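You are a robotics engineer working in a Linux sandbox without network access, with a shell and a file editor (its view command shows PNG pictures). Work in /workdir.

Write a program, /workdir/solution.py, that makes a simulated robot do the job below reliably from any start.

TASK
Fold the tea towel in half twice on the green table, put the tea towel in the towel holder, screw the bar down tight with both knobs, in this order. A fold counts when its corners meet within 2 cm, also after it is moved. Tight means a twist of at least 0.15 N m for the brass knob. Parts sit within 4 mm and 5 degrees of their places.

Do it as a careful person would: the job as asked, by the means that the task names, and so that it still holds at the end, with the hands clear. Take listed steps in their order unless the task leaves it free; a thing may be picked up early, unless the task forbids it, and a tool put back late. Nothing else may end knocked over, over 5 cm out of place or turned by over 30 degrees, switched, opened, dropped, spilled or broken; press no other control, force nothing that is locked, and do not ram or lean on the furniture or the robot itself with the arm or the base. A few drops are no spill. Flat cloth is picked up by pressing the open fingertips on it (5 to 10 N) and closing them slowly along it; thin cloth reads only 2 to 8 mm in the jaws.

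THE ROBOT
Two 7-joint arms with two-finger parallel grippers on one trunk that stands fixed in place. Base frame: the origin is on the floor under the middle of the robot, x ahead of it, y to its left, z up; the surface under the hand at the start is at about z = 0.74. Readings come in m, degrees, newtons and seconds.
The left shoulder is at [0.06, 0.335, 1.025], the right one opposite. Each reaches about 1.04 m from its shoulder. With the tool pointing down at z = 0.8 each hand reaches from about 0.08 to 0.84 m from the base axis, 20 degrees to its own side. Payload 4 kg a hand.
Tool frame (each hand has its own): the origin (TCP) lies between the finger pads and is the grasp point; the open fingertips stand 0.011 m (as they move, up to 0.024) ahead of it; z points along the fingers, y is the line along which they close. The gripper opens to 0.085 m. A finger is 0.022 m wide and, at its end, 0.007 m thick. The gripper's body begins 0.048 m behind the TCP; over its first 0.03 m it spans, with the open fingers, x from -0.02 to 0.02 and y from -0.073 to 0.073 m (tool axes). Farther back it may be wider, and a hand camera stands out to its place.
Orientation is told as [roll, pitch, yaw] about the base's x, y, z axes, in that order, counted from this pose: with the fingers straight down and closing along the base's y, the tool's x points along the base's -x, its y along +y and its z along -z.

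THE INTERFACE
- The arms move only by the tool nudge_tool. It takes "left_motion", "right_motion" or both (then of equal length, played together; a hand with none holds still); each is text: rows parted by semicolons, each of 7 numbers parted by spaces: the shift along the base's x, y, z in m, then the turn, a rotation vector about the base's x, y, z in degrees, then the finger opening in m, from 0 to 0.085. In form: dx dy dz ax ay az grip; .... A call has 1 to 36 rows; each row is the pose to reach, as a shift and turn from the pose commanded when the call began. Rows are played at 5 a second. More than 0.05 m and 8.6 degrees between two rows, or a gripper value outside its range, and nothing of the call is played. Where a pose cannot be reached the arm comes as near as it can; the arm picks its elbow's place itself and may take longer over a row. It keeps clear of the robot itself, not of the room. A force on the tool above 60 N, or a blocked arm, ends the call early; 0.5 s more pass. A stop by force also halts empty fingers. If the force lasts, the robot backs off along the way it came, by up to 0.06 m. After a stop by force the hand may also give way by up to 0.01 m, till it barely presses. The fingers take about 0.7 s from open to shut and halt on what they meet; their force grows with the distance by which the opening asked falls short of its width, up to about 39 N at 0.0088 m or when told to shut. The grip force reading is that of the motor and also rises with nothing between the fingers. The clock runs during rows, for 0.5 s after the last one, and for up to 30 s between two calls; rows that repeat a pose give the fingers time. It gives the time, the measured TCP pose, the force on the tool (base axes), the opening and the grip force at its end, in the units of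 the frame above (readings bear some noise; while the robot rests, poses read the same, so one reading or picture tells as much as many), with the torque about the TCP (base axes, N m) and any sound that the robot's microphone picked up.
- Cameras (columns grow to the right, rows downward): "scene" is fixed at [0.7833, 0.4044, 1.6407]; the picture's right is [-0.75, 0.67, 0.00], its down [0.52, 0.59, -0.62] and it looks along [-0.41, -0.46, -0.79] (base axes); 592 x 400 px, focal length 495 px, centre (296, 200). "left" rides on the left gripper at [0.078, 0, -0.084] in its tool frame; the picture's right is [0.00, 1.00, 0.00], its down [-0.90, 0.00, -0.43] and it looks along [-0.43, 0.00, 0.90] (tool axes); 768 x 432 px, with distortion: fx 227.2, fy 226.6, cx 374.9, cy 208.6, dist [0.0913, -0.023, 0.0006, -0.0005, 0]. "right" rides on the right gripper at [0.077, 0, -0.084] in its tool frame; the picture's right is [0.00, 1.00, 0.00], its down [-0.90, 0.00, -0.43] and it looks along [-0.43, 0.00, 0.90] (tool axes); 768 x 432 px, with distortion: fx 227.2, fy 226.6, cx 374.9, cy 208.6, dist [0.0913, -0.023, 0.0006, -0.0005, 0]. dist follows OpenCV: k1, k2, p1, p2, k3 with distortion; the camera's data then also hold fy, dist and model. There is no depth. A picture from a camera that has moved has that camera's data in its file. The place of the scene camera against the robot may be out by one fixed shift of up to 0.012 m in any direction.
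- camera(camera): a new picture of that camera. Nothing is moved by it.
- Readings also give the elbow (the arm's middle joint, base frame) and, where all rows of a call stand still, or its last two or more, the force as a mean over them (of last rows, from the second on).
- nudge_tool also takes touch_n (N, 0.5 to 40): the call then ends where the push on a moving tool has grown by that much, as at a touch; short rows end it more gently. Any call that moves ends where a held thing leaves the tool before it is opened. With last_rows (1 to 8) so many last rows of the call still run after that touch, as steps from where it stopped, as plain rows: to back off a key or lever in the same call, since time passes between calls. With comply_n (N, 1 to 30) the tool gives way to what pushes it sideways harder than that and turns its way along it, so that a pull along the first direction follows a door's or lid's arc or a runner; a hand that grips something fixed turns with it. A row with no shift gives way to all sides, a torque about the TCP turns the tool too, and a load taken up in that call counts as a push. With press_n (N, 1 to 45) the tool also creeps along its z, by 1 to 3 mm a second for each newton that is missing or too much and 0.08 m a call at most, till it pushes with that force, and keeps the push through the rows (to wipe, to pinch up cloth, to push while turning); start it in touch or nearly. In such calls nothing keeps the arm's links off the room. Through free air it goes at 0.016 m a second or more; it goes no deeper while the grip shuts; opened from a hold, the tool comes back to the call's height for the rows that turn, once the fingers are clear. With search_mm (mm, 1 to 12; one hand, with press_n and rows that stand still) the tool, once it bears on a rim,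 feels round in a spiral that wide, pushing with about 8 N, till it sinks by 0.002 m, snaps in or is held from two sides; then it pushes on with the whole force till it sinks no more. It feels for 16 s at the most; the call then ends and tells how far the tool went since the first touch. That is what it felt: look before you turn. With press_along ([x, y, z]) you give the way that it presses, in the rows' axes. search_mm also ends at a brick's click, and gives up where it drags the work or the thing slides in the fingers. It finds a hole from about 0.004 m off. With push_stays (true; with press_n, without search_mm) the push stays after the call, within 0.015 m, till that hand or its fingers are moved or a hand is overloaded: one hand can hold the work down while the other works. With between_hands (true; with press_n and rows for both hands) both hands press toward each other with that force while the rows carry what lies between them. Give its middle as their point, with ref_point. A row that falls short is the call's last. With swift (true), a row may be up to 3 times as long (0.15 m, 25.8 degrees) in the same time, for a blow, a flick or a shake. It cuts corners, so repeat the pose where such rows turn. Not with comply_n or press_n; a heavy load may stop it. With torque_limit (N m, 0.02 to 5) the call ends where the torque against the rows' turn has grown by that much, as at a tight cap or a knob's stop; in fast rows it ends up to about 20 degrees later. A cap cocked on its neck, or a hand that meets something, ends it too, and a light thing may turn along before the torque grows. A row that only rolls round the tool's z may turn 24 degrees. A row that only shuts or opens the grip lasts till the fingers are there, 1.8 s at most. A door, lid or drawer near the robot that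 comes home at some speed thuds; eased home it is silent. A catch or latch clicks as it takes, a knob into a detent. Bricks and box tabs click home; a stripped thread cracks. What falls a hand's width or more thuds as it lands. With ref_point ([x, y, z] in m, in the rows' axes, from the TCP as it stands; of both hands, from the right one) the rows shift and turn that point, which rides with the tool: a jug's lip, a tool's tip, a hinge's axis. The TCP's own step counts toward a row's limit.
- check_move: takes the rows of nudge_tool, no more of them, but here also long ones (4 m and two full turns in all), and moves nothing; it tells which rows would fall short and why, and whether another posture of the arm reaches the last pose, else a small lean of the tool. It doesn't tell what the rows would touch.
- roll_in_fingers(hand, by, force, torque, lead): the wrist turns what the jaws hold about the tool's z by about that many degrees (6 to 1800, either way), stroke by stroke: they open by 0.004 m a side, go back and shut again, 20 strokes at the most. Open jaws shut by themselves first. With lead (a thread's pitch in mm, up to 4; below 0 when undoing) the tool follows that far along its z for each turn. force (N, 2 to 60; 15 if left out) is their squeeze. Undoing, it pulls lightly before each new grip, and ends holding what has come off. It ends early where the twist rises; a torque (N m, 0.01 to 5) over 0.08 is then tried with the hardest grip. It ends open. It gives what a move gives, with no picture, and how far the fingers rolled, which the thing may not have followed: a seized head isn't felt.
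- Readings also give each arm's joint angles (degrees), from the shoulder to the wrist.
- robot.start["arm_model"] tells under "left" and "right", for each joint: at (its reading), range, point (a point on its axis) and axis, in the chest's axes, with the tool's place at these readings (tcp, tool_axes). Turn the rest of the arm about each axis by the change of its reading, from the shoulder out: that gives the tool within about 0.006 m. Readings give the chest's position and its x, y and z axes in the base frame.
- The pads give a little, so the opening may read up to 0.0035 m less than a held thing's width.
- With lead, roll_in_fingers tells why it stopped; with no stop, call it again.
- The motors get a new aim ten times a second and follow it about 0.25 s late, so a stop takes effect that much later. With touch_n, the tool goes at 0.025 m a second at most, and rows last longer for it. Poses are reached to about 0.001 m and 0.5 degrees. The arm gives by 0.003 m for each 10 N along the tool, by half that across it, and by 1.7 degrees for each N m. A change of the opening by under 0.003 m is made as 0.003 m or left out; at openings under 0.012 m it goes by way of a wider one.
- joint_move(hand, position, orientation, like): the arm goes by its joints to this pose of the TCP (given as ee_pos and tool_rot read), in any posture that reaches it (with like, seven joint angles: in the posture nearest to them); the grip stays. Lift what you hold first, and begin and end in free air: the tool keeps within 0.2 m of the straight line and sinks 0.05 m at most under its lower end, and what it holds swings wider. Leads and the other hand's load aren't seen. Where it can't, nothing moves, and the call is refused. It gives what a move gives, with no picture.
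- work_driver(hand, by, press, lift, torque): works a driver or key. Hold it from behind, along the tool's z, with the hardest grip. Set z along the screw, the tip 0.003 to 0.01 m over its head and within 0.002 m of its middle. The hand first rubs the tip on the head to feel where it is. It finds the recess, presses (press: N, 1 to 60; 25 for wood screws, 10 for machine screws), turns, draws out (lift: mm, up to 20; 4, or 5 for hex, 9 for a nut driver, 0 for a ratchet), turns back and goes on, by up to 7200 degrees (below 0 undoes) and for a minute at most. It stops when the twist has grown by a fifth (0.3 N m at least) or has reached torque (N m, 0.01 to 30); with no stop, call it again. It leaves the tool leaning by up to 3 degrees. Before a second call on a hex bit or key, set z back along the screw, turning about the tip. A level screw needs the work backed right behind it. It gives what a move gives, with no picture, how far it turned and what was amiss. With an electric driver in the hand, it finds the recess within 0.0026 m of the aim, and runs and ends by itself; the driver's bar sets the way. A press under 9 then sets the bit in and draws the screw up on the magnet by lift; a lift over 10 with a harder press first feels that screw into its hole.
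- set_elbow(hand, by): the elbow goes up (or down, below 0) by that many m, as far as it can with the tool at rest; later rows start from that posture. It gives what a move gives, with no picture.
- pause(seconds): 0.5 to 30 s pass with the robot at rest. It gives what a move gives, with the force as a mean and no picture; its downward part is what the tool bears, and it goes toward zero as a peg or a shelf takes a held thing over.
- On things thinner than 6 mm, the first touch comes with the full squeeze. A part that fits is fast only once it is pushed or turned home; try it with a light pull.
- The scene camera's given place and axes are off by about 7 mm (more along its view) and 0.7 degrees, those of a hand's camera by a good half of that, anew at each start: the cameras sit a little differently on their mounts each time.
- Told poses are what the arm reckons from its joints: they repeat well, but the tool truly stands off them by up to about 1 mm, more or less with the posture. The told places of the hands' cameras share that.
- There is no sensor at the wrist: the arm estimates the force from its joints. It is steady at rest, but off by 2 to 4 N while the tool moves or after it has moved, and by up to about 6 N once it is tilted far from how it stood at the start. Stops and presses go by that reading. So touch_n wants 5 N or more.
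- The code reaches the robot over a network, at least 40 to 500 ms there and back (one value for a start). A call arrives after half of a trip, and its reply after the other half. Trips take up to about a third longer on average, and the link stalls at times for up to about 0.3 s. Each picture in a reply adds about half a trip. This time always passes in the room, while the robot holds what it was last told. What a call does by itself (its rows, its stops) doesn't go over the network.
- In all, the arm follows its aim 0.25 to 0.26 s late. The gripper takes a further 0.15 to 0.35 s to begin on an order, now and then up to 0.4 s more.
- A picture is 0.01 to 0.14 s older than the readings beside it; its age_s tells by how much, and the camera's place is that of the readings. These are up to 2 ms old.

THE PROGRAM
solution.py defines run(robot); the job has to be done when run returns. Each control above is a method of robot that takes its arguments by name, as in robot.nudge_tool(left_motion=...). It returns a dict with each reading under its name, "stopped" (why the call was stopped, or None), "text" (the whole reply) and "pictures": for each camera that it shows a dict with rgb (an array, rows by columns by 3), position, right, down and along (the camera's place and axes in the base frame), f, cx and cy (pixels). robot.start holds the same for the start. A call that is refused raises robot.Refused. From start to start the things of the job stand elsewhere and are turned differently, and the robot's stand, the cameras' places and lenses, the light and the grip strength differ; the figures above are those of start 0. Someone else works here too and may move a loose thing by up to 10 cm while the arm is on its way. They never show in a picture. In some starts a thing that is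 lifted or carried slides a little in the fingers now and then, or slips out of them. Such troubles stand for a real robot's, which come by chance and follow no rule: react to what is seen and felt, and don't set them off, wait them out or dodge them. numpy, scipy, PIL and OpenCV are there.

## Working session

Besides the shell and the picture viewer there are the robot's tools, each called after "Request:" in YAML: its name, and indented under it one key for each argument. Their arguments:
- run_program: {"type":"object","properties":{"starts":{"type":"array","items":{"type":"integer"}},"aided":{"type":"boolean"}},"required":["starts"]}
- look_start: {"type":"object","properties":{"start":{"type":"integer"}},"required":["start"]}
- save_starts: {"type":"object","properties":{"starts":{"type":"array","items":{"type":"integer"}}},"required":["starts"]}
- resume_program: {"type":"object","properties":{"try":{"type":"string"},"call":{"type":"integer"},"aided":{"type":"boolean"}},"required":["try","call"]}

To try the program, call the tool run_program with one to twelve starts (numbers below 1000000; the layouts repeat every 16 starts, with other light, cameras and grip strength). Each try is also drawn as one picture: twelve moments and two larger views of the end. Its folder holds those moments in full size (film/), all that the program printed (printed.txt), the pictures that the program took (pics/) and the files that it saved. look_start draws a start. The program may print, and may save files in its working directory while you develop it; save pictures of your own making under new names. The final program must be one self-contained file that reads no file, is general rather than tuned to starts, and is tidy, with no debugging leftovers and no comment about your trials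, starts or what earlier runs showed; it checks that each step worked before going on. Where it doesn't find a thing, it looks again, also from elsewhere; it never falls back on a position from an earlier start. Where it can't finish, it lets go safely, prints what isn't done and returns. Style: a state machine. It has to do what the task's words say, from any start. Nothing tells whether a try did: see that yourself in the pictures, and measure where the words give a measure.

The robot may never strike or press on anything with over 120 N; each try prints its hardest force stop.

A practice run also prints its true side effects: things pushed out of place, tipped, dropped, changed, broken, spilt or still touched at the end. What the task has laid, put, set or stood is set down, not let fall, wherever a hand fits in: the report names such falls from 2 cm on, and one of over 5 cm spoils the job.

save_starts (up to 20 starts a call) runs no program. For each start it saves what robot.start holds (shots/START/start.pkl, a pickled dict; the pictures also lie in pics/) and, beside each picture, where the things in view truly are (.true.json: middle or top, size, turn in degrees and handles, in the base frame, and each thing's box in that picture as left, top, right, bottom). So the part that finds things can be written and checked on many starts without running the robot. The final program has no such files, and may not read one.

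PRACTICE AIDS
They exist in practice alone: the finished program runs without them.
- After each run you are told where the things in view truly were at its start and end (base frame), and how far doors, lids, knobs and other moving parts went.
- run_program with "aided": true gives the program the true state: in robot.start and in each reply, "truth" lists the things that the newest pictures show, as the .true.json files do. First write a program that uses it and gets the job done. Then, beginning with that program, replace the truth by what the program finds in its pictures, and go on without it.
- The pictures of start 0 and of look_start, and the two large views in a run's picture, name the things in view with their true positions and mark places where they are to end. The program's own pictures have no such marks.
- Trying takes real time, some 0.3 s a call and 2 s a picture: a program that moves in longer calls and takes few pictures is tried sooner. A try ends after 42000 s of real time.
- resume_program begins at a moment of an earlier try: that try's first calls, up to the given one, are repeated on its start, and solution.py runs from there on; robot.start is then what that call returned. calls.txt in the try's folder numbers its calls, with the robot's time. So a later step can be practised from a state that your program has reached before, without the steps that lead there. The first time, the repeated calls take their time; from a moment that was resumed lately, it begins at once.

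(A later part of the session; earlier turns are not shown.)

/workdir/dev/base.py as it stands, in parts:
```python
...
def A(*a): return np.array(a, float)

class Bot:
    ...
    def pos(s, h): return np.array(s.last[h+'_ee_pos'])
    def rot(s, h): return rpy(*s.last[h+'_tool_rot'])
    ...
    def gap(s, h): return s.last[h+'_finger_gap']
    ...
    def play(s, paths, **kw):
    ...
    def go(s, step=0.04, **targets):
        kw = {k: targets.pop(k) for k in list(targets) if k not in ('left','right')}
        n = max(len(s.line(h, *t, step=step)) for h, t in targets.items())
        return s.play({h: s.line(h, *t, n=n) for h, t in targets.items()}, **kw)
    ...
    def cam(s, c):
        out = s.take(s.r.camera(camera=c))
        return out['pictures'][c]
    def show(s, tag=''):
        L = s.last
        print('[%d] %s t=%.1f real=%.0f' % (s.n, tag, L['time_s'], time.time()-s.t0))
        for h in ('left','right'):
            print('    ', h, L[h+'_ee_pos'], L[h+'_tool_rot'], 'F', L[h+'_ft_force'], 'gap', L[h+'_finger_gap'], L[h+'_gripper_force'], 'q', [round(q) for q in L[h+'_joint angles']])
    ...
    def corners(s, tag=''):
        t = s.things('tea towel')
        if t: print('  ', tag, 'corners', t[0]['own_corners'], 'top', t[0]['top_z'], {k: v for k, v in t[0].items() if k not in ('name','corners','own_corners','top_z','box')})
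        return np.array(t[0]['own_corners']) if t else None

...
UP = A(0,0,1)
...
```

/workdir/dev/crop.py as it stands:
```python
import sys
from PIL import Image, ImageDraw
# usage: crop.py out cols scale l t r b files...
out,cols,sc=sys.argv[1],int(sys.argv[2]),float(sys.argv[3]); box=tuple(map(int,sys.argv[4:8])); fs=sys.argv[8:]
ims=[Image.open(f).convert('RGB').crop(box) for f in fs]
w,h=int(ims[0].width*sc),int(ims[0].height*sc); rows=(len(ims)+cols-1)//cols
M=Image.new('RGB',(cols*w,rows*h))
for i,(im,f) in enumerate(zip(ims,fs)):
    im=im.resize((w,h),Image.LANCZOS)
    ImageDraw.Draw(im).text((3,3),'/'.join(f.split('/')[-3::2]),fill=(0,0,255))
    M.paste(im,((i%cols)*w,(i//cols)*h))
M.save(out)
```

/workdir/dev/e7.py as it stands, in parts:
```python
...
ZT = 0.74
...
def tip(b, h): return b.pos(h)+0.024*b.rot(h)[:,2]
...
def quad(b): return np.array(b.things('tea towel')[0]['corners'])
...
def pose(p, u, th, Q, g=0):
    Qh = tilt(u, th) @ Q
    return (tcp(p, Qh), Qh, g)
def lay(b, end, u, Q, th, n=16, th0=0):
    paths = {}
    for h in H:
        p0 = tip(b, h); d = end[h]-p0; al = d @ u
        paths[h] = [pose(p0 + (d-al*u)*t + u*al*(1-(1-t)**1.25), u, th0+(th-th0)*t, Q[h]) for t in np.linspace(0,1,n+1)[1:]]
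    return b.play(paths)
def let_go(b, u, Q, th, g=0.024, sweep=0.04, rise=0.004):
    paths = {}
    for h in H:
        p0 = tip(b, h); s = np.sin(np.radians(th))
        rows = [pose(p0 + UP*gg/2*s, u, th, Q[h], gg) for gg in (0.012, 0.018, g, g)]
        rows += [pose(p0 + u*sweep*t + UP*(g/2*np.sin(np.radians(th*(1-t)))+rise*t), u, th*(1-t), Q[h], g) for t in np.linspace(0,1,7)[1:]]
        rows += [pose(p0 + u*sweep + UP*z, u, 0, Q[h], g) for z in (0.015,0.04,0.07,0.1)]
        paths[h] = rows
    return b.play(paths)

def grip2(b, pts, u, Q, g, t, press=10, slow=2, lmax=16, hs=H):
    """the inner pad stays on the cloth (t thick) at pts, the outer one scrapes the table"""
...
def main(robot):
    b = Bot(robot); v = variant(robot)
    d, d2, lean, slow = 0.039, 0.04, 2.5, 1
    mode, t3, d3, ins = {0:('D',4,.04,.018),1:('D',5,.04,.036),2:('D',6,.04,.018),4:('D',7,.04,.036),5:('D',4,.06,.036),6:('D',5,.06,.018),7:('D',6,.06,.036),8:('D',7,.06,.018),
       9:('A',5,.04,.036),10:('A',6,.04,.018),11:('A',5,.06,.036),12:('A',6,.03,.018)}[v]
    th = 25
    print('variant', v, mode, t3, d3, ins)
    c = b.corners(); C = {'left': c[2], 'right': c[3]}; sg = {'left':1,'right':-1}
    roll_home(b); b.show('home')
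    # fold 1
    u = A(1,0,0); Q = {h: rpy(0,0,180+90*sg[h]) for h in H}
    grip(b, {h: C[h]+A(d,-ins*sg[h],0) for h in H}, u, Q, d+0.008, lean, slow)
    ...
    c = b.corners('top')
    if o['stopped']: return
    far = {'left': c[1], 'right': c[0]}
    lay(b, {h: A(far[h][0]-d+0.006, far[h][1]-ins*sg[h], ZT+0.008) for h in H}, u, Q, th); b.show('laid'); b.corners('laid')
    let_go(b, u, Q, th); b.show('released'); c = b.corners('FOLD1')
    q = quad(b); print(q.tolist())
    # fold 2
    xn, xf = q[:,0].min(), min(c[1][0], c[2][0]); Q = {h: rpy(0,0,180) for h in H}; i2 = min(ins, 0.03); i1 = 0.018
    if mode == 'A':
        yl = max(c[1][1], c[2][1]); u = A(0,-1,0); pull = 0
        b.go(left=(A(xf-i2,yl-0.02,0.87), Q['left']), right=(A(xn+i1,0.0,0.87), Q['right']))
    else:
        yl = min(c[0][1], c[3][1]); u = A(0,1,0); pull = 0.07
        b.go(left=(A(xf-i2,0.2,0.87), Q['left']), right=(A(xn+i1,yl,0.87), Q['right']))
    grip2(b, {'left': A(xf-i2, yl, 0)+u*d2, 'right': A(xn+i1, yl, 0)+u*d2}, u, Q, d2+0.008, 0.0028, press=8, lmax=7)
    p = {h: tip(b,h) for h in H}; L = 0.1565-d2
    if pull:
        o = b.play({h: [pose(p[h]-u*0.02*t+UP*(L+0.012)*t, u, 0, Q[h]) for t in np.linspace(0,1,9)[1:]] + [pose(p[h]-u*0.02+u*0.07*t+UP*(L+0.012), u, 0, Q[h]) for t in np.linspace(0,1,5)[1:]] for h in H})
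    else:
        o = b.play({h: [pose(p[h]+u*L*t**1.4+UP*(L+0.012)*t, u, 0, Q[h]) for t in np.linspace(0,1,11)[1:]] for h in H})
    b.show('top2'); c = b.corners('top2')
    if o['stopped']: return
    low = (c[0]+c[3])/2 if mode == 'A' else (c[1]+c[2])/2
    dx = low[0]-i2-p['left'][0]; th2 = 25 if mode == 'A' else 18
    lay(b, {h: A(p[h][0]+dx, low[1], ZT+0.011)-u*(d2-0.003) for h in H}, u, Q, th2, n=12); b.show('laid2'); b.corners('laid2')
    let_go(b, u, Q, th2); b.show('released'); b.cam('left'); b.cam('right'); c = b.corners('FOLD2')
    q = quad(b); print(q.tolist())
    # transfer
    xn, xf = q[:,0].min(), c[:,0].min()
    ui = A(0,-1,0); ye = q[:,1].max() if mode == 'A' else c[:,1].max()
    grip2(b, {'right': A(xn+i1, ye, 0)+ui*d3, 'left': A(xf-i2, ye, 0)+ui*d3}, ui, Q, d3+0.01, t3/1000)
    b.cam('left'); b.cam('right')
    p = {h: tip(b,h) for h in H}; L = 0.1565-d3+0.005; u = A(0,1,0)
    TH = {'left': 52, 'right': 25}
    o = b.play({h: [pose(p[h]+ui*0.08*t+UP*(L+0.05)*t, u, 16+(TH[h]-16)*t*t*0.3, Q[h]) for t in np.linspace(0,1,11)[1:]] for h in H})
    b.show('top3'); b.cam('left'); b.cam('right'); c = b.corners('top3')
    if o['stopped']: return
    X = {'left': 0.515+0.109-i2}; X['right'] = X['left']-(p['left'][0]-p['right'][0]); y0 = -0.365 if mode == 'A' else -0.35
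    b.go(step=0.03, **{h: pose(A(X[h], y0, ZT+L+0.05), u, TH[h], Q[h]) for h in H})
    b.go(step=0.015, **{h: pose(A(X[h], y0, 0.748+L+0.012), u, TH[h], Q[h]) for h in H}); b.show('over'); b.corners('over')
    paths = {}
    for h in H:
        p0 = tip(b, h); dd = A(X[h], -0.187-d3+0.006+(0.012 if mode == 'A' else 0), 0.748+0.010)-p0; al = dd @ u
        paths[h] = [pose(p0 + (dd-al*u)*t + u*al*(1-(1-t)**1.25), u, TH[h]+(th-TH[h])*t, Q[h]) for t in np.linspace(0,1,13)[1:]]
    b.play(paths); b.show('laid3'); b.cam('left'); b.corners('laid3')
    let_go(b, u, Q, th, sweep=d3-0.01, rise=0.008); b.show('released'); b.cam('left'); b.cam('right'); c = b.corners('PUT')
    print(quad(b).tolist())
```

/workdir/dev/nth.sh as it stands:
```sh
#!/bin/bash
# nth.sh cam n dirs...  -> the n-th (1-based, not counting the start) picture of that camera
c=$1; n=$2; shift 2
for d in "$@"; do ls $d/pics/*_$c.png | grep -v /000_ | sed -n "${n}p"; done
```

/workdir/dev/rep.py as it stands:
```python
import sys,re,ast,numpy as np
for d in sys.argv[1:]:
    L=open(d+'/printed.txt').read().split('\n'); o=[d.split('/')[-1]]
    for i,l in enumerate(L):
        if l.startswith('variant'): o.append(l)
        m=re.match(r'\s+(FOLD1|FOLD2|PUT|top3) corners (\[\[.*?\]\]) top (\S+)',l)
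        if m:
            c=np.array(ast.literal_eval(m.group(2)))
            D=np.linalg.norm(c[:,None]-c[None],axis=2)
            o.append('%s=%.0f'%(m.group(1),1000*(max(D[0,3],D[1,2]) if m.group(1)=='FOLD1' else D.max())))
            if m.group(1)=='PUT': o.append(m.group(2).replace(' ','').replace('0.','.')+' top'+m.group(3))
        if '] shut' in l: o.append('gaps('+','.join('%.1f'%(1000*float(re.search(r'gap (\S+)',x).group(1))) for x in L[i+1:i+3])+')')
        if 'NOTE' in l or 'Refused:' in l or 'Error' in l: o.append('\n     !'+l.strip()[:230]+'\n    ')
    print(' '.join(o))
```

```bash
cd /workdir; python3 dev/rep.py runs/008_start{0,1,2,4,5,6,7,8,9,10,11,12} | cut -c1-220; cat > dev/cs.sh <<'E'
#!/bin/bash
# cs.sh n dirs: the last n corner lines
n=$1; shift
for d in "$@"; do echo == $d; grep -E "corners" $d/printed.txt | tail -$n | sed -E 's/\{.*//; s/0\.([0-9])/.\1/g; s/, /,/g; s/corners //'; done
E
chmod +x dev/cs.sh; dev/cs.sh 8 runs/008_start{12,2}
```

```text
008_start0 variant 0 D 4 0.04 0.018 gaps(2.9,2.9) FOLD1=16 gaps(4.8,3.2) FOLD2=15 gaps(8.0,6.4) top3=23 
     !NOTE left hand out of reach, approached as far as the arm can: row 9 (row 9: joint 4 at its end (1 is at the shoulder); short by 0.002 m and 3.0 degrees)
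     PUT=113 [[.625,-.194,.756],[.621,-.304,.75],[.633,-.219,.749],[.633,-.192,.754]] top0.79
008_start1 variant 1 D 5 0.04 0.036 gaps(2.4,2.8) FOLD1=11 gaps(8.4,6.4) FOLD2=13 gaps(7.6,9.6) top3=241 
     !NOTE left hand out of reach, approached as far as the arm can: row 10 (row 10: joint 4 at its end (1 is at the shoulder); short by 0.003 m and 4.0 degrees)
     PUT=147 [[.627,-.195,.755],[.505,-.277,.749],[.623,-.218,.749],[.628,-.211,.751]] top0.785
008_start2 variant 2 D 6 0.04 0.018 gaps(2.8,3.2) FOLD1=16 gaps(6.8,7.6) FOLD2=14 gaps(4.4,7.2) top3=209 
     !NOTE left hand out of reach, approached as far as the arm can: row 10 (row 10: joint 4 at its end (1 is at the shoulder); short by 0.003 m and 6.0 degrees)
     PUT=33 [[.627,-.193,.754],[.648,-.173,.75],[.649,-.171,.753],[.627,-.195,.752]] top0.78
008_start4 variant 4 D 7 0.04 0.036 gaps(2.4,2.4) FOLD1=10 gaps(7.1,6.0) FOLD2=13 gaps(3.2,6.0) top3=211 
     !NOTE left hand out of reach, approached as far as the arm can: row 10 (row 10: joint 4 at its end (1 is at the shoulder); short by 0.002 m and 4.0 degrees)
     PUT=41 [[.623,-.201,.752],[.622,-.196,.749],[.622,-.237,.755],[.625,-.201,.75]] top0.779
008_start5 variant 5 D 4 0.06 0.036 gaps(3.6,2.7) FOLD1=11 gaps(8.0,8.0) FOLD2=9 gaps(9.2,3.6) top3=240 
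     !NOTE left hand out of reach, approached as far as the arm can: row 10 (row 10: joint 4 at its end (1 is at the shoulder); short by 0.005 m and 4.0 degrees)
     PUT=139 [[.627,-.202,.763],[.499,-.254,.749],[.618,-.197,.75],[.62,-.197,.761]] top0.79
008_start6 variant 6 D 5 0.06 0.018 gaps(3.1,2.4) FOLD1=15 gaps(6.5,4.1) FOLD2=18 gaps(10.8,13.7) top3=17 
     !NOTE left hand out of reach, approached as far as the arm can: row 9 (row 9: joint 4 at its end (1 is at the shoulder); short by 0.006 m and 4.0 degrees)
     PUT=45 [[.627,-.195,.787],[.635,-.217,.749],[.64,-.208,.75],[.633,-.188,.775]] top0.791
008_start7 variant 7 D 6 0.06 0.036 gaps(2.5,2.5) FOLD1=11 gaps(7.1,6.8) FOLD2=13 gaps(7.7,3.1) top3=222 
     !NOTE left hand out of reach, approached as far as the arm can: row 10 (row 10: joint 4 at its end (1 is at the shoulder); short by 0.006 m and 4.0 degrees)
     PUT=102 [[.615,-.198,.762],[.521,-.236,.749],[.616,-.225,.749],[.618,-.207,.749]] top0.784
008_start8 variant 8 D 7 0.06 0.018 gaps(2.3,2.3) FOLD1=17 gaps(7.6,6.9) FOLD2=37 gaps(3.3,4.3) top3=222 
     !NOTE left hand out of reach, approached as far as the arm can: row 9 (row 9: joint 4 at its end (1 is at the shoulder); short by 0.005 m and 4.0 degrees)
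     PUT=116 [[.618,-.208,.772],[.517,-.24,.749],[.625,-.244,.749],[.629,-.209,.749]] top0.783
008_start9 variant 9 A 5 0.04 0.036 gaps(2.3,2.3) FOLD1=13 gaps(7.5,7.5) FOLD2=16 gaps(14.8,12.7) top3=86 
     !NOTE left hand out of reach, approached as far as the arm can: row 11 (row 11: joint 4 at its end (1 is at the shoulder); short by 0.006 m and 2.0 degrees)
     PUT=122 [[.615,-.342,.749],[.629,-.317,.753],[.511,-.286,.749],[.517,-.278,.749]] top0.795
008_start10 variant 10 A 6 0.04 0.018 gaps(2.3,2.3) FOLD1=15 gaps(5.6,6.9) FOLD2=17 gaps(13.9,6.3) top3=108 
     !NOTE left hand out of reach, approached as far as the arm can: row 10 (row 10: joint 4 at its end (1 is at the shoulder); short by 0.003 m and 4.0 degrees)
     PUT=143 [[.622,-.347,.749],[.617,-.332,.758],[.497,-.277,.749],[.532,-.259,.749]] top0.805
008_start11 variant 11 A 5 0.06 0.036 gaps(2.4,2.9) FOLD1=11 gaps(6.7,7.2) FOLD2=12 gaps(14.1,3.5) top3=54 
     !NOTE left hand out of reach, approached as far as the arm can: row 11 (row 11: joint 4 at its end (1 is at the shoulder); short by 0.005 m and 1.0 degrees)
     PUT=32 [[.623,-.341,.749],[.63,-.317,.761],[.624,-.332,.77],[.623,-.348,.756]] top0.771
008_start12 variant 12 A 6 0.03 0.018 gaps(2.3,2.3) FOLD1=15 gaps(5.9,6.3) FOLD2=14 gaps(5.6,3.6) top3=38 
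     !NOTE left hand out of reach, approached as far as the arm can: row 10 (row 10: joint 4 at its end (1 is at the shoulder); short by 0.001 m and 4.0 degrees)
     PUT=11 [[.629,-.333,.749],[.629,-.333,.759],[.63,-.341,.752],[.629,-.338,.751]] top0.763
== runs/008_start12
   top2 [[.588,-.042,.741],[.593,.122,.865],[.597,.123,.871],[.587,-.038,.756]] top .887 
   laid2 [[.588,-.042,.741],[.588,.001,.749],[.591,-.002,.756],[.592,-.039,.75]] top .768 
   FOLD2 [[.588,-.043,.741],[.589,-.04,.755],[.592,-.048,.748],[.593,-.04,.744]] top .765 
   shut [[.593,-.046,.741],[.6,-.026,.749],[.596,-.051,.743],[.597,-.043,.742]] top .764 
   top3 [[.591,.029,.783],[.592,-.008,.79],[.594,.004,.78],[.592,.012,.78]] top .938 
   over [[.626,-.365,.753],[.632,-.393,.768],[.631,-.391,.754],[.627,-.384,.752]] top .905 
   laid3 [[.629,-.334,.749],[.63,-.333,.758],[.631,-.342,.752],[.63,-.339,.751]] top .773 
   PUT [[.629,-.333,.749],[.629,-.333,.759],[.63,-.341,.752],[.629,-.338,.751]] top .763 
== runs/008_start2
   top2 [[.592,.044,.864],[.601,.187,.741],[.602,.187,.749],[.595,.044,.872]] top .888 
   laid2 [[.598,.146,.751],[.6,.191,.741],[.602,.191,.743],[.601,.149,.757]] top .77 
   FOLD2 [[.595,.208,.754],[.594,.213,.741],[.597,.214,.743],[.595,.215,.751]] top .759 
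   shut [[.596,.182,.764],[.593,.184,.741],[.596,.181,.742],[.595,.186,.764]] top .766 
   top3 [[.596,.107,.931],[.595,.193,.741],[.599,.193,.743],[.594,.108,.931]] top .932 
   over [[.626,-.333,.895],[.648,-.173,.75],[.648,-.171,.753],[.624,-.333,.894]] top .898 
   laid3 [[.626,-.213,.778],[.648,-.173,.75],[.649,-.171,.753],[.624,-.212,.778]] top .78 
   PUT [[.627,-.193,.754],[.648,-.173,.75],[.649,-.171,.753],[.627,-.195,.752]] top .78 
```

```bash
cd /workdir; rm -f /tmp/m.png; R="runs/008_start12 runs/008_start10 runs/008_start9"; python3 dev/crop.py /tmp/m.png 3 3.2 320 170 470 270 $(dev/nth.sh left 2 $R) $(dev/nth.sh left 3 $R) $(dev/nth.sh left 4 $R)
```

```text
(no output)
```

View /tmp/m.png

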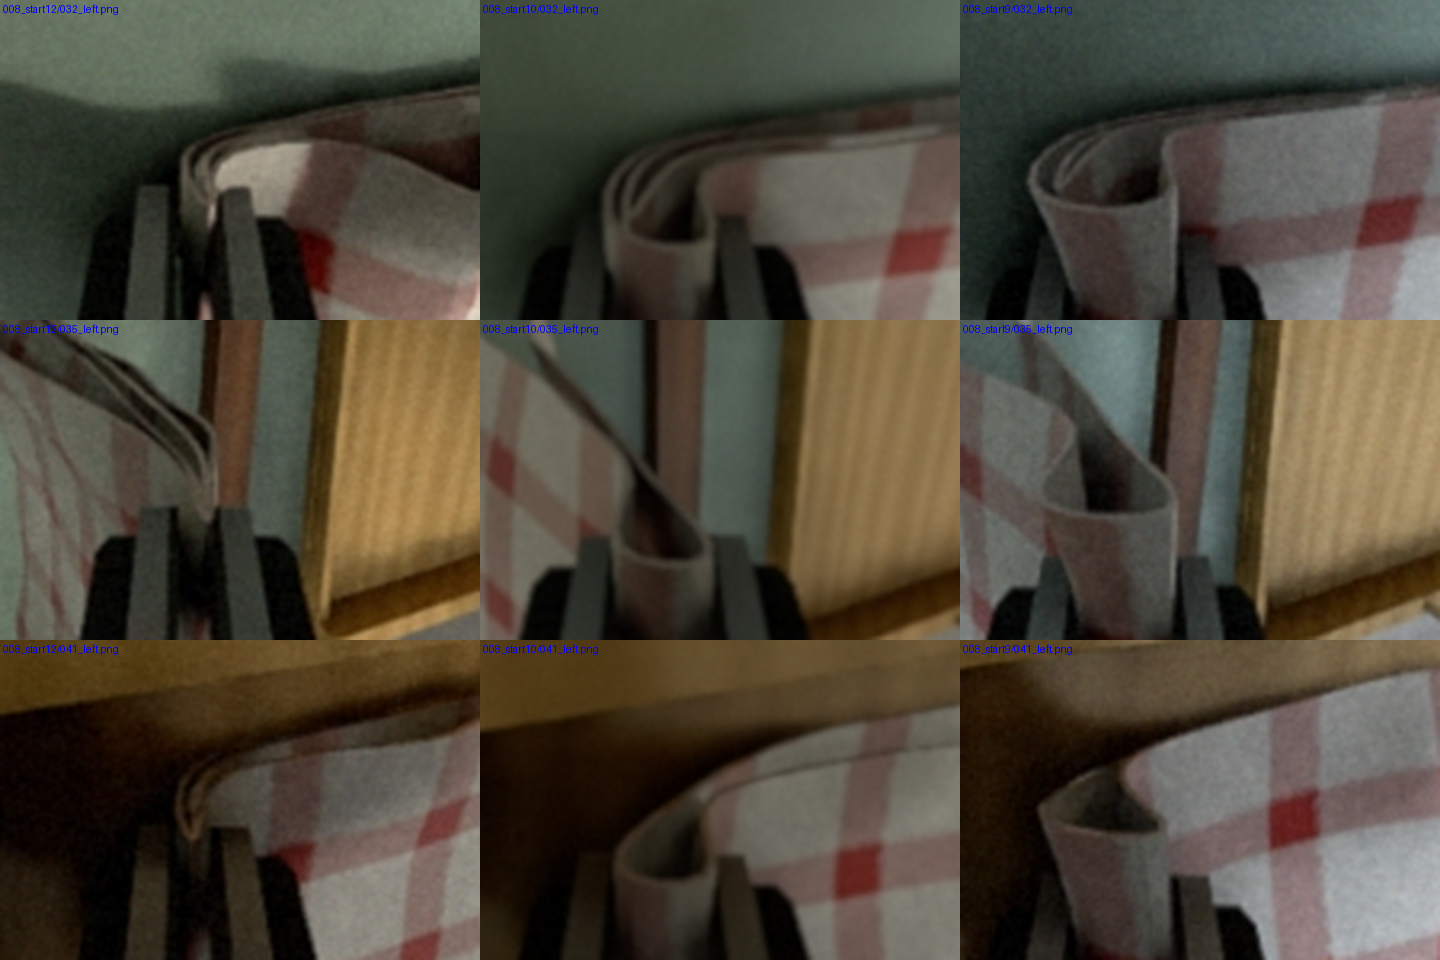

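```bash
cd /workdir/dev; python3 - <<'E'
s=open('e7.py').read()
s=s.replace("def lay(b, end, u, Q, th, n=16, th0=0):\n    paths = {}\n    for h in H:","def lay(b, end, u, Q, th, n=16, th0=0):\n    paths = {}\n    for h in end:")
s=s.replace("def let_go(b, u, Q, th, g=0.024, sweep=0.04, rise=0.004):\n    paths = {}\n    for h in H:","def let_go(b, u, Q, th, g=0.024, sweep=0.04, rise=0.004, hs=H):\n    paths = {}\n    for h in hs:")
a=s.index("    mode, t3, d3, ins =");z=s.index("    th = 25\n")
s=s[:a]+"""    mode, t3, d3 = {0:('S',6,.03),1:('S',5,.03),2:('S',6,.025),4:('S',6,.035),5:('S',5,.045),6:('S',6,.02),7:('H',6,.03),8:('H',5,.027),
       9:('A',6,.03),10:('A',5,.027),11:('A',6,.024),12:('A',5,.033)}[v]; ins = 0.036
"""+s[z:]
s=s.replace("if mode == 'A':\n        yl","if mode != 'S':\n        yl").replace("(c[0]+c[3])/2 if mode == 'A'","(c[0]+c[3])/2 if mode != 'S'").replace("25 if mode == 'A' else 18","25 if mode != 'S' else 18")
s=s[:s.index("    # transfer")]+'''    # transfer
    xn, xf = q[:,0].min(), c[:,0].min()
    ui = A(0,1,0) if mode == 'S' else A(0,-1,0); u = -ui
    hs = H if mode == 'A' else ('right',)
    X = {'right': xn+0.025, 'left': xf-0.025} if mode == 'A' else {'right': (xn+xf)/2+0.005}
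    if mode != 'A': b.go(left=(A(0.66,0.22,0.9), Q['left'], 0.085))
    todo = hs; ye = q[:,1].min() if mode == 'S' else q[:,1].max(); D = {}
    for k, dd in enumerate((d3, d3-0.006, d3+0.005)):
        grip2(b, {h: A(X[h], ye, 0)+ui*dd for h in todo}, ui, Q, dd+0.012, t3/1000, hs=todo)
        for h in todo: D[h] = dd
        for h in H: b.cam(h)
        todo = [h for h in todo if not 0.0032 < b.gap(h) < 0.010]
        if not todo or k == 2: break
        print('REGRIP', todo)
        b.play({h: [(b.pos(h)+u*gg/2+UP*z, b.rot(h), gg+0.01) for gg, z in ((0.008,0.001),(0.016,0.003),(0.024,0.005),(0.03,0.008),(0.03,0.015),(0.03,0.03),(0.03,0.05))] for h in todo})
        b.corners('reopened'); q = quad(b)
        if len(todo) == len(hs): ye = q[:,1].min() if mode == 'S' else q[:,1].max()
    p = {h: tip(b,h) for h in hs}; L = 0.1565-d3+0.005; dx = 0.515-(xn+xf)/2
    if mode == 'S':
        h = 'right'; P = p[h]
        o = b.play({h: [pose(P+u*0.05*t+A(dx*t,0,0.055*t), u, 16+14*t, Q[h]) for t in np.linspace(0,1,9)[1:]]})
        b.cam('left'); b.cam('right'); b.corners('top3')
        if o['stopped']: return
        ye = -0.343+D[h]-0.004
        b.go(step=0.015, right=pose(A(P[0]+dx, -0.2, 0.80), u, 30, Q[h])); b.cam('left'); b.cam('scene'); b.corners('over')
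        b.go(step=0.01, right=pose(A(P[0]+dx, ye, 0.758), u, 25, Q[h])); b.show('laid3'); b.cam('right'); b.corners('laid3')
    else:
        TH = {'left': 52, 'right': 25}
        o = b.play({h: [pose(p[h]+ui*0.08*t+UP*(L+0.05)*t, u, 16+(TH[h]-16)*t*t*0.3, Q[h]) for t in np.linspace(0,1,11)[1:]] for h in hs})
        b.show('top3'); b.cam('left'); b.cam('right'); c = b.corners('top3')
        if o['stopped']: return
        y0 = -0.36 if mode == 'A' else -0.38
        b.go(step=0.03, **{h: pose(A(p[h][0]+dx, y0, ZT+L+0.05), u, TH[h], Q[h]) for h in hs})
        b.go(step=0.015, **{h: pose(A(p[h][0]+dx, y0, 0.748+L+0.012), u, TH[h], Q[h]) for h in hs}); b.show('over'); b.cam('scene'); b.corners('over')
        paths = {}
        for h in hs:
            p0 = tip(b, h); dd = A(p[h][0]+dx, -0.187-D[h]+0.015, 0.748+0.010)-p0; al = dd @ u
            paths[h] = [pose(p0 + (dd-al*u)*t + u*al*(1-(1-t)**1.25), u, TH[h]+(th-TH[h])*t, Q[h]) for t in np.linspace(0,1,13)[1:]]
        b.play(paths); b.show('laid3'); b.cam('right'); b.corners('laid3')
    let_go(b, u, Q, th, sweep=0.018, rise=0.008, hs=hs); b.show('released'); b.cam('right'); c = b.corners('PUT')
    print(quad(b).tolist())
'''
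open('e8.py','w').write(s)
E
cat base.py e8.py > ../solution.py; python3 -c "import ast;ast.parse(open('../solution.py').read())"
```

```text
(no output)
```

Request:
run_program:
  starts: [0,1,2,4,5,6,7,8,9,10,11,12]
  aided: true

```text
start 0: the program ran to its end; ended at 83 s after 35 calls; force stops 0; side effects: none; picture: runs/009_start0/film.png
truly, at the start (base frame, m): tea towel middle [0.585, 0.08, 0.741], its own corners [[0.802, -0.074, 0.741], [0.804, 0.237, 0.741], [0.366, 0.238, 0.741], [0.367, -0.077, 0.742]], 99% lying open; green table top [0.675, 0.29, 0.74], turned 90.0 degrees; towel holder top [0.515, -0.265, 0.748], turned -180.0 degrees; holder bar middle [0.5, -0.097, 0.748], turned -179.0 degrees; brass knob middle [0.718, -0.122, 0.749], turned 95.0 degrees; brass knob middle [0.749, -0.182, 0.749], turned 97.0 degrees; towel holder middle [0.515, -0.265, 0.772], turned -180.0 degrees
truly, at the end (base frame, m): tea towel middle [0.526, -0.248, 0.753], its own corners [[0.632, -0.19, 0.751], [0.609, -0.159, 0.766], [0.613, -0.16, 0.767], [0.613, -0.158, 0.772]], 27% lying open; green table top [0.675, 0.29, 0.74], turned 90.0 degrees; towel holder top [0.515, -0.265, 0.748], turned -180.0 degrees; holder bar middle [0.5, -0.097, 0.748], turned -179.0 degrees; brass knob middle [0.718, -0.122, 0.749], turned 95.0 degrees; brass knob middle [0.749, -0.182, 0.749], turned 97.0 degrees; towel holder middle [0.515, -0.265, 0.772], turned -180.0 degrees; yellow t-shirt middle [0.601, 0.53, 0.742], its own corners (two of the hem, then the upper outer ends) [[0.369, 0.364, 0.742], [0.369, 0.697, 0.742], [0.716, 0.783, 0.743], [0.716, 0.278, 0.743]], the middle of its top edge [0.804, 0.53, 0.742], 100% lying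 open

start 1: the program ran to its end; ended at 92 s after 35 calls; force stops 0; side effects: none; picture: runs/009_start1/film.png
truly, at the start (base frame, m): tea towel middle [0.585, 0.08, 0.741], its own corners [[0.802, -0.074, 0.741], [0.804, 0.237, 0.741], [0.366, 0.238, 0.741], [0.367, -0.077, 0.742]], 99% lying open; green table top [0.675, 0.29, 0.74], turned 90.0 degrees; towel holder top [0.515, -0.265, 0.748], turned -180.0 degrees; holder bar middle [0.517, -0.117, 0.748], turned 177.0 degrees; brass knob middle [0.743, -0.156, 0.749], turned 117.0 degrees; brass knob middle [0.714, -0.248, 0.749], turned 73.0 degrees; towel holder middle [0.515, -0.265, 0.772], turned -180.0 degrees
truly, at the end (base frame, m): tea towel middle [0.519, -0.25, 0.753], its own corners [[0.614, -0.189, 0.755], [0.609, -0.163, 0.76], [0.612, -0.164, 0.761], [0.615, -0.164, 0.763]], 27% lying open; green table top [0.675, 0.29, 0.74], turned 90.0 degrees; towel holder top [0.515, -0.265, 0.748], turned -180.0 degrees; holder bar middle [0.517, -0.117, 0.748], turned 177.0 degrees; brass knob middle [0.743, -0.156, 0.749], turned 117.0 degrees; brass knob middle [0.714, -0.248, 0.749], turned 73.0 degrees; towel holder middle [0.515, -0.265, 0.772], turned -180.0 degrees; yellow t-shirt middle [0.601, 0.53, 0.742], its own corners (two of the hem, then the upper outer ends) [[0.369, 0.364, 0.742], [0.369, 0.697, 0.742], [0.716, 0.783, 0.743], [0.716, 0.278, 0.743]], the middle of its top edge [0.804, 0.53, 0.742], 100% lying open

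start 2: the program ran to its end; ended at 82 s after 35 calls; force stops 0; side effects: none; picture: runs/009_start2/film.png
truly, at the start (base frame, m): tea towel middle [0.585, 0.08, 0.741], its own corners [[0.802, -0.074, 0.741], [0.804, 0.237, 0.741], [0.366, 0.238, 0.741], [0.367, -0.077, 0.742]], 99% lying open; green table top [0.675, 0.29, 0.74], turned 90.0 degrees; towel holder top [0.515, -0.265, 0.748], turned -180.0 degrees; holder bar middle [0.543, -0.095, 0.748], turned -180.0 degrees; brass knob middle [0.77, -0.172, 0.749], turned 67.0 degrees; brass knob middle [0.745, -0.125, 0.749], turned 75.0 degrees; towel holder middle [0.515, -0.265, 0.772], turned -180.0 degrees
truly, at the end (base frame, m): tea towel middle [0.486, 0.101, 0.743], its own corners [[0.587, 0.171, 0.76], [0.588, 0.179, 0.741], [0.592, 0.176, 0.742], [0.588, 0.183, 0.749]], 28% lying open; green table top [0.675, 0.29, 0.74], turned 90.0 degrees; towel holder top [0.515, -0.265, 0.748], turned -180.0 degrees; holder bar middle [0.543, -0.095, 0.748], turned -180.0 degrees; brass knob middle [0.77, -0.172, 0.749], turned 67.0 degrees; brass knob middle [0.745, -0.125, 0.749], turned 75.0 degrees; towel holder middle [0.515, -0.265, 0.772], turned -180.0 degrees; yellow t-shirt middle [0.601, 0.53, 0.742], its own corners (two of the hem, then the upper outer ends) [[0.369, 0.364, 0.742], [0.369, 0.697, 0.742], [0.716, 0.783, 0.743], [0.716, 0.278, 0.743]], the middle of its top edge [0.804, 0.53, 0.742], 100% lying open

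start 4: the program ran to its end; ended at 90 s after 35 calls; force stops 0; side effects: none; picture: runs/009_start4/film.png
truly, at the start (base frame, m): tea towel middle [0.585, 0.08, 0.741], its own corners [[0.802, -0.074, 0.741], [0.804, 0.237, 0.741], [0.366, 0.238, 0.741], [0.367, -0.077, 0.742]], 99% lying open; green table top [0.675, 0.29, 0.74], turned 90.0 degrees; towel holder top [0.515, -0.265, 0.748], turned -180.0 degrees; holder bar middle [0.514, -0.119, 0.748], turned -178.0 degrees; brass knob middle [0.726, -0.111, 0.749], turned 80.0 degrees; brass knob middle [0.754, -0.249, 0.749], turned 66.0 degrees; towel holder middle [0.515, -0.265, 0.772], turned -180.0 degrees
truly, at the end (base frame, m): tea towel middle [0.517, -0.243, 0.753], its own corners [[0.618, -0.186, 0.755], [0.611, -0.16, 0.765], [0.614, -0.162, 0.764], [0.612, -0.159, 0.768]], 27% lying open; green table top [0.675, 0.29, 0.74], turned 90.0 degrees; towel holder top [0.515, -0.265, 0.748], turned -180.0 degrees; holder bar middle [0.514, -0.119, 0.748], turned -178.0 degrees; brass knob middle [0.726, -0.111, 0.749], turned 80.0 degrees; brass knob middle [0.754, -0.249, 0.749], turned 66.0 degrees; towel holder middle [0.515, -0.265, 0.772], turned -180.0 degrees; yellow t-shirt middle [0.601, 0.53, 0.742], its own corners (two of the hem, then the upper outer ends) [[0.369, 0.364, 0.742], [0.369, 0.697, 0.742], [0.716, 0.783, 0.743], [0.716, 0.278, 0.743]], the middle of its top edge [0.804, 0.53, 0.742], 100% lying open

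start 5: the program ran to its end; ended at 85 s after 35 calls; force stops 0; side effects: none; picture: runs/009_start5/film.png
truly, at the start (base frame, m): tea towel middle [0.585, 0.08, 0.741], its own corners [[0.802, -0.074, 0.741], [0.804, 0.237, 0.741], [0.366, 0.238, 0.741], [0.367, -0.077, 0.742]], 99% lying open; green table top [0.675, 0.29, 0.74], turned 90.0 degrees; towel holder top [0.515, -0.265, 0.748], turned -180.0 degrees; holder bar middle [0.515, -0.109, 0.748], turned -176.0 degrees; brass knob middle [0.759, -0.148, 0.749], turned 118.0 degrees; brass knob middle [0.72, -0.228, 0.749], turned 94.0 degrees; towel holder middle [0.515, -0.265, 0.772], turned -180.0 degrees
truly, at the end (base frame, m): tea towel middle [0.511, -0.246, 0.753], its own corners [[0.624, -0.193, 0.753], [0.601, -0.163, 0.762], [0.604, -0.163, 0.764], [0.606, -0.161, 0.769]], 27% lying open; green table top [0.675, 0.29, 0.74], turned 90.0 degrees; towel holder top [0.515, -0.265, 0.748], turned -180.0 degrees; holder bar middle [0.515, -0.109, 0.748], turned -176.0 degrees; brass knob middle [0.759, -0.148, 0.749], turned 118.0 degrees; towel holder middle [0.515, -0.265, 0.772], turned -180.0 degrees; yellow t-shirt middle [0.601, 0.53, 0.742], its own corners (two of the hem, then the upper outer ends) [[0.369, 0.364, 0.742], [0.369, 0.697, 0.742], [0.716, 0.783, 0.743], [0.716, 0.278, 0.743]], the middle of its top edge [0.804, 0.53, 0.742], 100% lying open

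start 6: the program ran to its end; ended at 115 s after 49 calls; force stops 0; side effects: none; picture: runs/009_start6/film.png
truly, at the start (base frame, m): tea towel middle [0.585, 0.08, 0.741], its own corners [[0.802, -0.075, 0.741], [0.804, 0.236, 0.741], [0.366, 0.237, 0.741], [0.367, -0.077, 0.742]], 99% lying open; green table top [0.675, 0.29, 0.74], turned 90.0 degrees; towel holder top [0.515, -0.265, 0.748], turned -180.0 degrees; holder bar middle [0.595, -0.1, 0.748], turned 180.0 degrees; brass knob middle [0.758, -0.15, 0.749], turned 63.0 degrees; brass knob middle [0.765, -0.226, 0.749], turned 62.0 degrees; towel holder middle [0.515, -0.265, 0.772], turned -180.0 degrees
truly, at the end (base frame, m): tea towel middle [0.504, -0.232, 0.755], its own corners [[0.577, -0.168, 0.769], [0.578, -0.127, 0.757], [0.58, -0.129, 0.759], [0.577, -0.125, 0.772]], 28% lying open; green table top [0.675, 0.29, 0.74], turned 90.0 degrees; towel holder top [0.515, -0.265, 0.748], turned -180.0 degrees; holder bar middle [0.595, -0.1, 0.748], turned 180.0 degrees; brass knob middle [0.758, -0.15, 0.749], turned 63.0 degrees; brass knob middle [0.765, -0.226, 0.749], turned 62.0 degrees; towel holder middle [0.515, -0.265, 0.772], turned -180.0 degrees; yellow t-shirt middle [0.601, 0.53, 0.742], its own corners (two of the hem, then the upper outer ends) [[0.37, 0.363, 0.742], [0.37, 0.696, 0.742], [0.716, 0.782, 0.743], [0.716, 0.278, 0.743]], the middle of its top edge [0.804, 0.53, 0.742], 100% lying open

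start 7: the program ran to its end; ended at 85 s after 35 calls; force stops 0; side effects: none; picture: runs/009_start7/film.png
truly, at the start (base frame, m): tea towel middle [0.585, 0.08, 0.741], its own corners [[0.802, -0.074, 0.741], [0.804, 0.237, 0.741], [0.366, 0.238, 0.741], [0.367, -0.077, 0.742]], 99% lying open; green table top [0.675, 0.29, 0.74], turned 90.0 degrees; towel holder top [0.515, -0.265, 0.748], turned -180.0 degrees; holder bar middle [0.5, -0.105, 0.748], turned -176.0 degrees; brass knob middle [0.695, -0.098, 0.749], turned 69.0 degrees; brass knob middle [0.712, -0.163, 0.749], turned 119.0 degrees; towel holder middle [0.515, -0.265, 0.772], turned -180.0 degrees
truly, at the end (base frame, m): tea towel middle [0.525, -0.268, 0.761], its own corners [[0.573, -0.336, 0.749], [0.573, -0.344, 0.763], [0.613, -0.352, 0.749], [0.608, -0.353, 0.749]], 21% lying open; green table top [0.675, 0.29, 0.74], turned 90.0 degrees; towel holder top [0.515, -0.265, 0.748], turned -180.0 degrees; holder bar middle [0.5, -0.105, 0.748], turned -176.0 degrees; brass knob middle [0.695, -0.098, 0.749], turned 69.0 degrees; brass knob middle [0.712, -0.163, 0.749], turned 119.0 degrees; towel holder middle [0.515, -0.265, 0.772], turned -180.0 degrees; yellow t-shirt middle [0.601, 0.53, 0.742], its own corners (two of the hem, then the upper outer ends) [[0.369, 0.364, 0.742], [0.369, 0.697, 0.742], [0.716, 0.783, 0.743], [0.716, 0.278, 0.743]], the middle of its top edge [0.804, 0.53, 0.742], 100% lying open

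start 8: the program ran to its end; ended at 92 s after 35 calls; force stops 0; side effects: none; picture: runs/009_start8/film.png
truly, at the start (base frame, m): tea towel middle [0.585, 0.08, 0.741], its own corners [[0.802, -0.074, 0.741], [0.804, 0.237, 0.741], [0.366, 0.238, 0.741], [0.367, -0.077, 0.742]], 99% lying open; green table top [0.675, 0.29, 0.74], turned 90.0 degrees; towel holder top [0.515, -0.265, 0.748], turned -180.0 degrees; holder bar middle [0.523, -0.123, 0.748], turned -177.0 degrees; brass knob middle [0.709, -0.113, 0.749], turned 72.0 degrees; brass knob middle [0.7, -0.247, 0.749], turned 90.0 degrees; towel holder middle [0.515, -0.265, 0.772], turned -180.0 degrees
truly, at the end (base frame, m): tea towel middle [0.512, -0.265, 0.759], its own corners [[0.583, -0.331, 0.749], [0.568, -0.355, 0.765], [0.572, -0.347, 0.756], [0.571, -0.345, 0.754]], 22% lying open; green table top [0.675, 0.29, 0.74], turned 90.0 degrees; towel holder top [0.515, -0.265, 0.748], turned -180.0 degrees; holder bar middle [0.523, -0.123, 0.748], turned -177.0 degrees; brass knob middle [0.709, -0.113, 0.749], turned 72.0 degrees; brass knob middle [0.7, -0.247, 0.749], turned 90.0 degrees; towel holder middle [0.515, -0.265, 0.772], turned -180.0 degrees; yellow t-shirt middle [0.601, 0.53, 0.742], its own corners (two of the hem, then the upper outer ends) [[0.369, 0.364, 0.742], [0.369, 0.697, 0.742], [0.716, 0.783, 0.743], [0.716, 0.278, 0.743]], the middle of its top edge [0.804, 0.53, 0.742], 100% lying open

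start 9: the program ran to its end; ended at 83 s after 34 calls; force stops 0; side effects: none; picture: runs/009_start9/film.png
truly, at the start (base frame, m): tea towel middle [0.585, 0.08, 0.741], its own corners [[0.802, -0.074, 0.741], [0.804, 0.237, 0.741], [0.366, 0.238, 0.741], [0.367, -0.077, 0.742]], 99% lying open; green table top [0.675, 0.29, 0.74], turned 90.0 degrees; towel holder top [0.515, -0.265, 0.748], turned -180.0 degrees; holder bar middle [0.51, -0.115, 0.748], turned 176.0 degrees; brass knob middle [0.697, -0.125, 0.749], turned 91.0 degrees; brass knob middle [0.704, -0.26, 0.749], turned 120.0 degrees; towel holder middle [0.515, -0.265, 0.772], turned -180.0 degrees
truly, at the end (base frame, m): tea towel middle [0.521, -0.262, 0.751], its own corners [[0.623, -0.335, 0.749], [0.629, -0.328, 0.758], [0.625, -0.34, 0.752], [0.625, -0.338, 0.751]], 26% lying open; green table top [0.675, 0.29, 0.74], turned 90.0 degrees; towel holder top [0.515, -0.265, 0.748], turned -180.0 degrees; holder bar middle [0.51, -0.115, 0.748], turned 176.0 degrees; brass knob middle [0.697, -0.125, 0.749], turned 91.0 degrees; brass knob middle [0.704, -0.26, 0.749], turned 120.0 degrees; towel holder middle [0.515, -0.265, 0.772], turned -180.0 degrees

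start 10: the program ran to its end; ended at 99 s after 41 calls; force stops 0; side effects: tea towel is still touched; picture: runs/009_start10/film.png
truly, at the start (base frame, m): tea towel middle [0.585, 0.08, 0.741], its own corners [[0.802, -0.074, 0.741], [0.804, 0.237, 0.741], [0.366, 0.238, 0.741], [0.367, -0.077, 0.742]], 99% lying open; green table top [0.675, 0.29, 0.74], turned 90.0 degrees; towel holder top [0.515, -0.265, 0.748], turned -180.0 degrees; holder bar middle [0.52, -0.095, 0.748], turned 179.0 degrees; brass knob middle [0.736, -0.152, 0.749], turned 123.0 degrees; brass knob middle [0.731, -0.215, 0.749], turned 84.0 degrees; towel holder middle [0.515, -0.265, 0.772], turned -180.0 degrees
truly, at the end (base frame, m): tea towel middle [0.488, 0.016, 0.749], its own corners [[0.584, -0.072, 0.741], [0.591, -0.045, 0.747], [0.574, -0.075, 0.744], [0.588, -0.07, 0.744]], 25% lying open; green table top [0.675, 0.29, 0.74], turned 90.0 degrees; towel holder top [0.515, -0.265, 0.748], turned -180.0 degrees; holder bar middle [0.52, -0.095, 0.748], turned 179.0 degrees; brass knob middle [0.736, -0.152, 0.749], turned 123.0 degrees; brass knob middle [0.731, -0.215, 0.749], turned 84.0 degrees; towel holder middle [0.515, -0.265, 0.772], turned -180.0 degrees

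start 11: the program ran to its end; ended at 116 s after 48 calls; force stops 0; side effects: tea towel is still touched; picture: runs/009_start11/film.png
truly, at the start (base frame, m): tea towel middle [0.585, 0.08, 0.741], its own corners [[0.802, -0.075, 0.741], [0.804, 0.236, 0.741], [0.366, 0.237, 0.741], [0.367, -0.077, 0.742]], 99% lying open; green table top [0.675, 0.29, 0.74], turned 90.0 degrees; towel holder top [0.515, -0.265, 0.748], turned -180.0 degrees; holder bar middle [0.497, -0.12, 0.748], turned 176.0 degrees; brass knob middle [0.702, -0.129, 0.749], turned 77.0 degrees; brass knob middle [0.727, -0.228, 0.749], turned 67.0 degrees; towel holder middle [0.515, -0.265, 0.772], turned -180.0 degrees
truly, at the end (base frame, m): tea towel middle [0.488, -0.27, 0.763], its own corners [[0.601, -0.319, 0.749], [0.629, -0.318, 0.753], [0.48, -0.256, 0.749], [0.491, -0.252, 0.749]], 25% lying open; towel holder top [0.515, -0.265, 0.748], turned 180.0 degrees; holder bar middle [0.497, -0.12, 0.748], turned 176.0 degrees; brass knob middle [0.702, -0.129, 0.749], turned 77.0 degrees; brass knob middle [0.727, -0.228, 0.749], turned 67.0 degrees; towel holder middle [0.515, -0.265, 0.772], turned 180.0 degrees

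start 12: the program ran to its end; ended at 93 s after 34 calls; force stops 0; side effects: none; picture: runs/009_start12/film.png
truly, at the start (base frame, m): tea towel middle [0.585, 0.08, 0.741], its own corners [[0.802, -0.074, 0.741], [0.804, 0.237, 0.741], [0.366, 0.238, 0.741], [0.367, -0.077, 0.742]], 99% lying open; green table top [0.675, 0.29, 0.74], turned 90.0 degrees; towel holder top [0.515, -0.265, 0.748], turned -180.0 degrees; holder bar middle [0.508, -0.101, 0.748], turned 177.0 degrees; brass knob middle [0.73, -0.153, 0.749], turned 124.0 degrees; brass knob middle [0.77, -0.226, 0.749], turned 124.0 degrees; towel holder middle [0.515, -0.265, 0.772], turned -180.0 degrees
truly, at the end (base frame, m): tea towel middle [0.521, -0.263, 0.751], its own corners [[0.62, -0.341, 0.749], [0.63, -0.319, 0.759], [0.62, -0.347, 0.751], [0.625, -0.343, 0.751]], 27% lying open; towel holder top [0.515, -0.265, 0.748], turned -180.0 degrees; holder bar middle [0.508, -0.101, 0.748], turned 177.0 degrees; brass knob middle [0.73, -0.153, 0.749], turned 124.0 degrees; brass knob middle [0.77, -0.226, 0.749], turned 124.0 degrees; towel holder middle [0.515, -0.265, 0.772], turned -180.0 degrees
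```

```bash
cd /workdir; sed -i "s/if 'NOTE' in l or/if l.startswith('REGRIP'): o.append('REGRIP')\n        if 'NOTE' in l or/; s/l.strip()\[:230\]/l.strip()[:100]/" dev/rep.py; python3 dev/rep.py runs/009_start{0,1,2,4,5,6,7,8,9,10,11,12} | cut -c1-260
```

```text
009_start0 variant 0 S 6 0.03 0.036 gaps(2.4,2.4) FOLD1=11 gaps(6.7,6.1) FOLD2=10 gaps(85.1,3.5) top3=41 PUT=43 [[.632,-.19,.751],[.609,-.159,.766],[.613,-.16,.767],[.613,-.158,.772]] top0.772
009_start1 variant 1 S 5 0.03 0.036 gaps(2.4,2.4) FOLD1=12 gaps(8.0,7.2) FOLD2=17 gaps(85.2,7.2) top3=29 PUT=27 [[.614,-.189,.755],[.609,-.163,.76],[.612,-.164,.761],[.615,-.164,.763]] top0.773
009_start2 variant 2 S 6 0.025 0.036 gaps(2.8,2.4) FOLD1=12 gaps(7.2,6.8) FOLD2=19 gaps(85.2,3.2) REGRIP gaps(85.2,4.8) 
     !NOTE stopped in row 4 (right hand): the held thing left the tool; the commanded pose is now the meas
     top3=21
009_start4 variant 4 S 6 0.035 0.036 gaps(2.4,2.4) FOLD1=11 gaps(7.1,6.5) FOLD2=8 gaps(84.8,7.1) top3=28 PUT=31 [[.618,-.186,.755],[.611,-.16,.765],[.614,-.162,.764],[.612,-.159,.768]] top0.774
009_start5 variant 5 S 5 0.045 0.036 gaps(3.6,2.7) FOLD1=12 gaps(8.0,7.2) FOLD2=9 gaps(84.8,4.4) top3=37 PUT=40 [[.624,-.193,.753],[.601,-.163,.762],[.604,-.163,.764],[.606,-.161,.769]] top0.776
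009_start6 variant 6 S 6 0.02 0.036 gaps(2.4,2.4) FOLD1=12 gaps(7.9,7.9) FOLD2=8 gaps(85.2,1.7) REGRIP gaps(85.2,0.0) REGRIP gaps(85.2,1.7) top3=36 PUT=43 [[.577,-.168,.769],[.578,-.127,.757],[.58,-.129,.759],[.577,-.125,.772]] top0.78
009_start7 variant 7 H 6 0.03 0.036 gaps(2.5,2.5) FOLD1=11 gaps(6.8,7.7) FOLD2=13 gaps(85.3,7.1) top3=60 PUT=43 [[.573,-.336,.749],[.573,-.344,.763],[.613,-.352,.749],[.608,-.353,.749]] top0.796
009_start8 variant 8 H 5 0.027 0.036 gaps(2.3,2.3) FOLD1=13 gaps(6.9,5.9) FOLD2=12 gaps(85.1,7.6) top3=58 PUT=33 [[.583,-.331,.749],[.568,-.355,.765],[.572,-.347,.756],[.571,-.345,.754]] top0.784
009_start9 variant 9 A 6 0.03 0.036 gaps(2.3,2.3) FOLD1=10 gaps(6.8,7.5) FOLD2=14 gaps(8.1,8.1) top3=29 
     !NOTE left hand out of reach, approached as far as the arm can: row 10 (row 10: joint 4 at its end (1
     PUT=14 [[.623,-.335,.749],[.629,-.328,.758],[.625,-.34,.752],[.625,-.338,.751]] top0.762
009_start10 variant 10 A 5 0.027 0.036 gaps(2.3,2.3) FOLD1=12 gaps(6.9,7.6) FOLD2=16 gaps(2.6,3.6) REGRIP gaps(1.3,3.3) REGRIP gaps(2.3,3.3) 
     !NOTE stopped in row 4 (right hand): the held thing left the tool; the commanded pose is now the meas
     top3=35
009_start11 variant 11 A 6 0.024 0.036 gaps(2.4,2.4) FOLD1=12 gaps(6.4,6.7) FOLD2=14 gaps(13.6,6.1) REGRIP gaps(1.3,6.1) REGRIP gaps(2.9,6.1) top3=149 
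     !NOTE left hand out of reach, approached as far as the arm can: row 10 (row 10: joint 4 at its end (1
     PUT=161 [[.601,-.319,.749],[.629,-.318,.753],[.48,-.256,.749],[.491,-.252,.749]] top0.796
009_start12 variant 12 A 5 0.033 0.036 gaps(2.3,2.3) FOLD1=11 gaps(6.9,6.3) FOLD2=15 gaps(4.3,7.9) top3=50 
     !NOTE left hand out of reach, approached as far as the arm can: row 10 (row 10: joint 4 at its end (1
     PUT=31 [[.62,-.341,.749],[.63,-.319,.759],[.62,-.347,.751],[.625,-.343,.751]] top0.775
```

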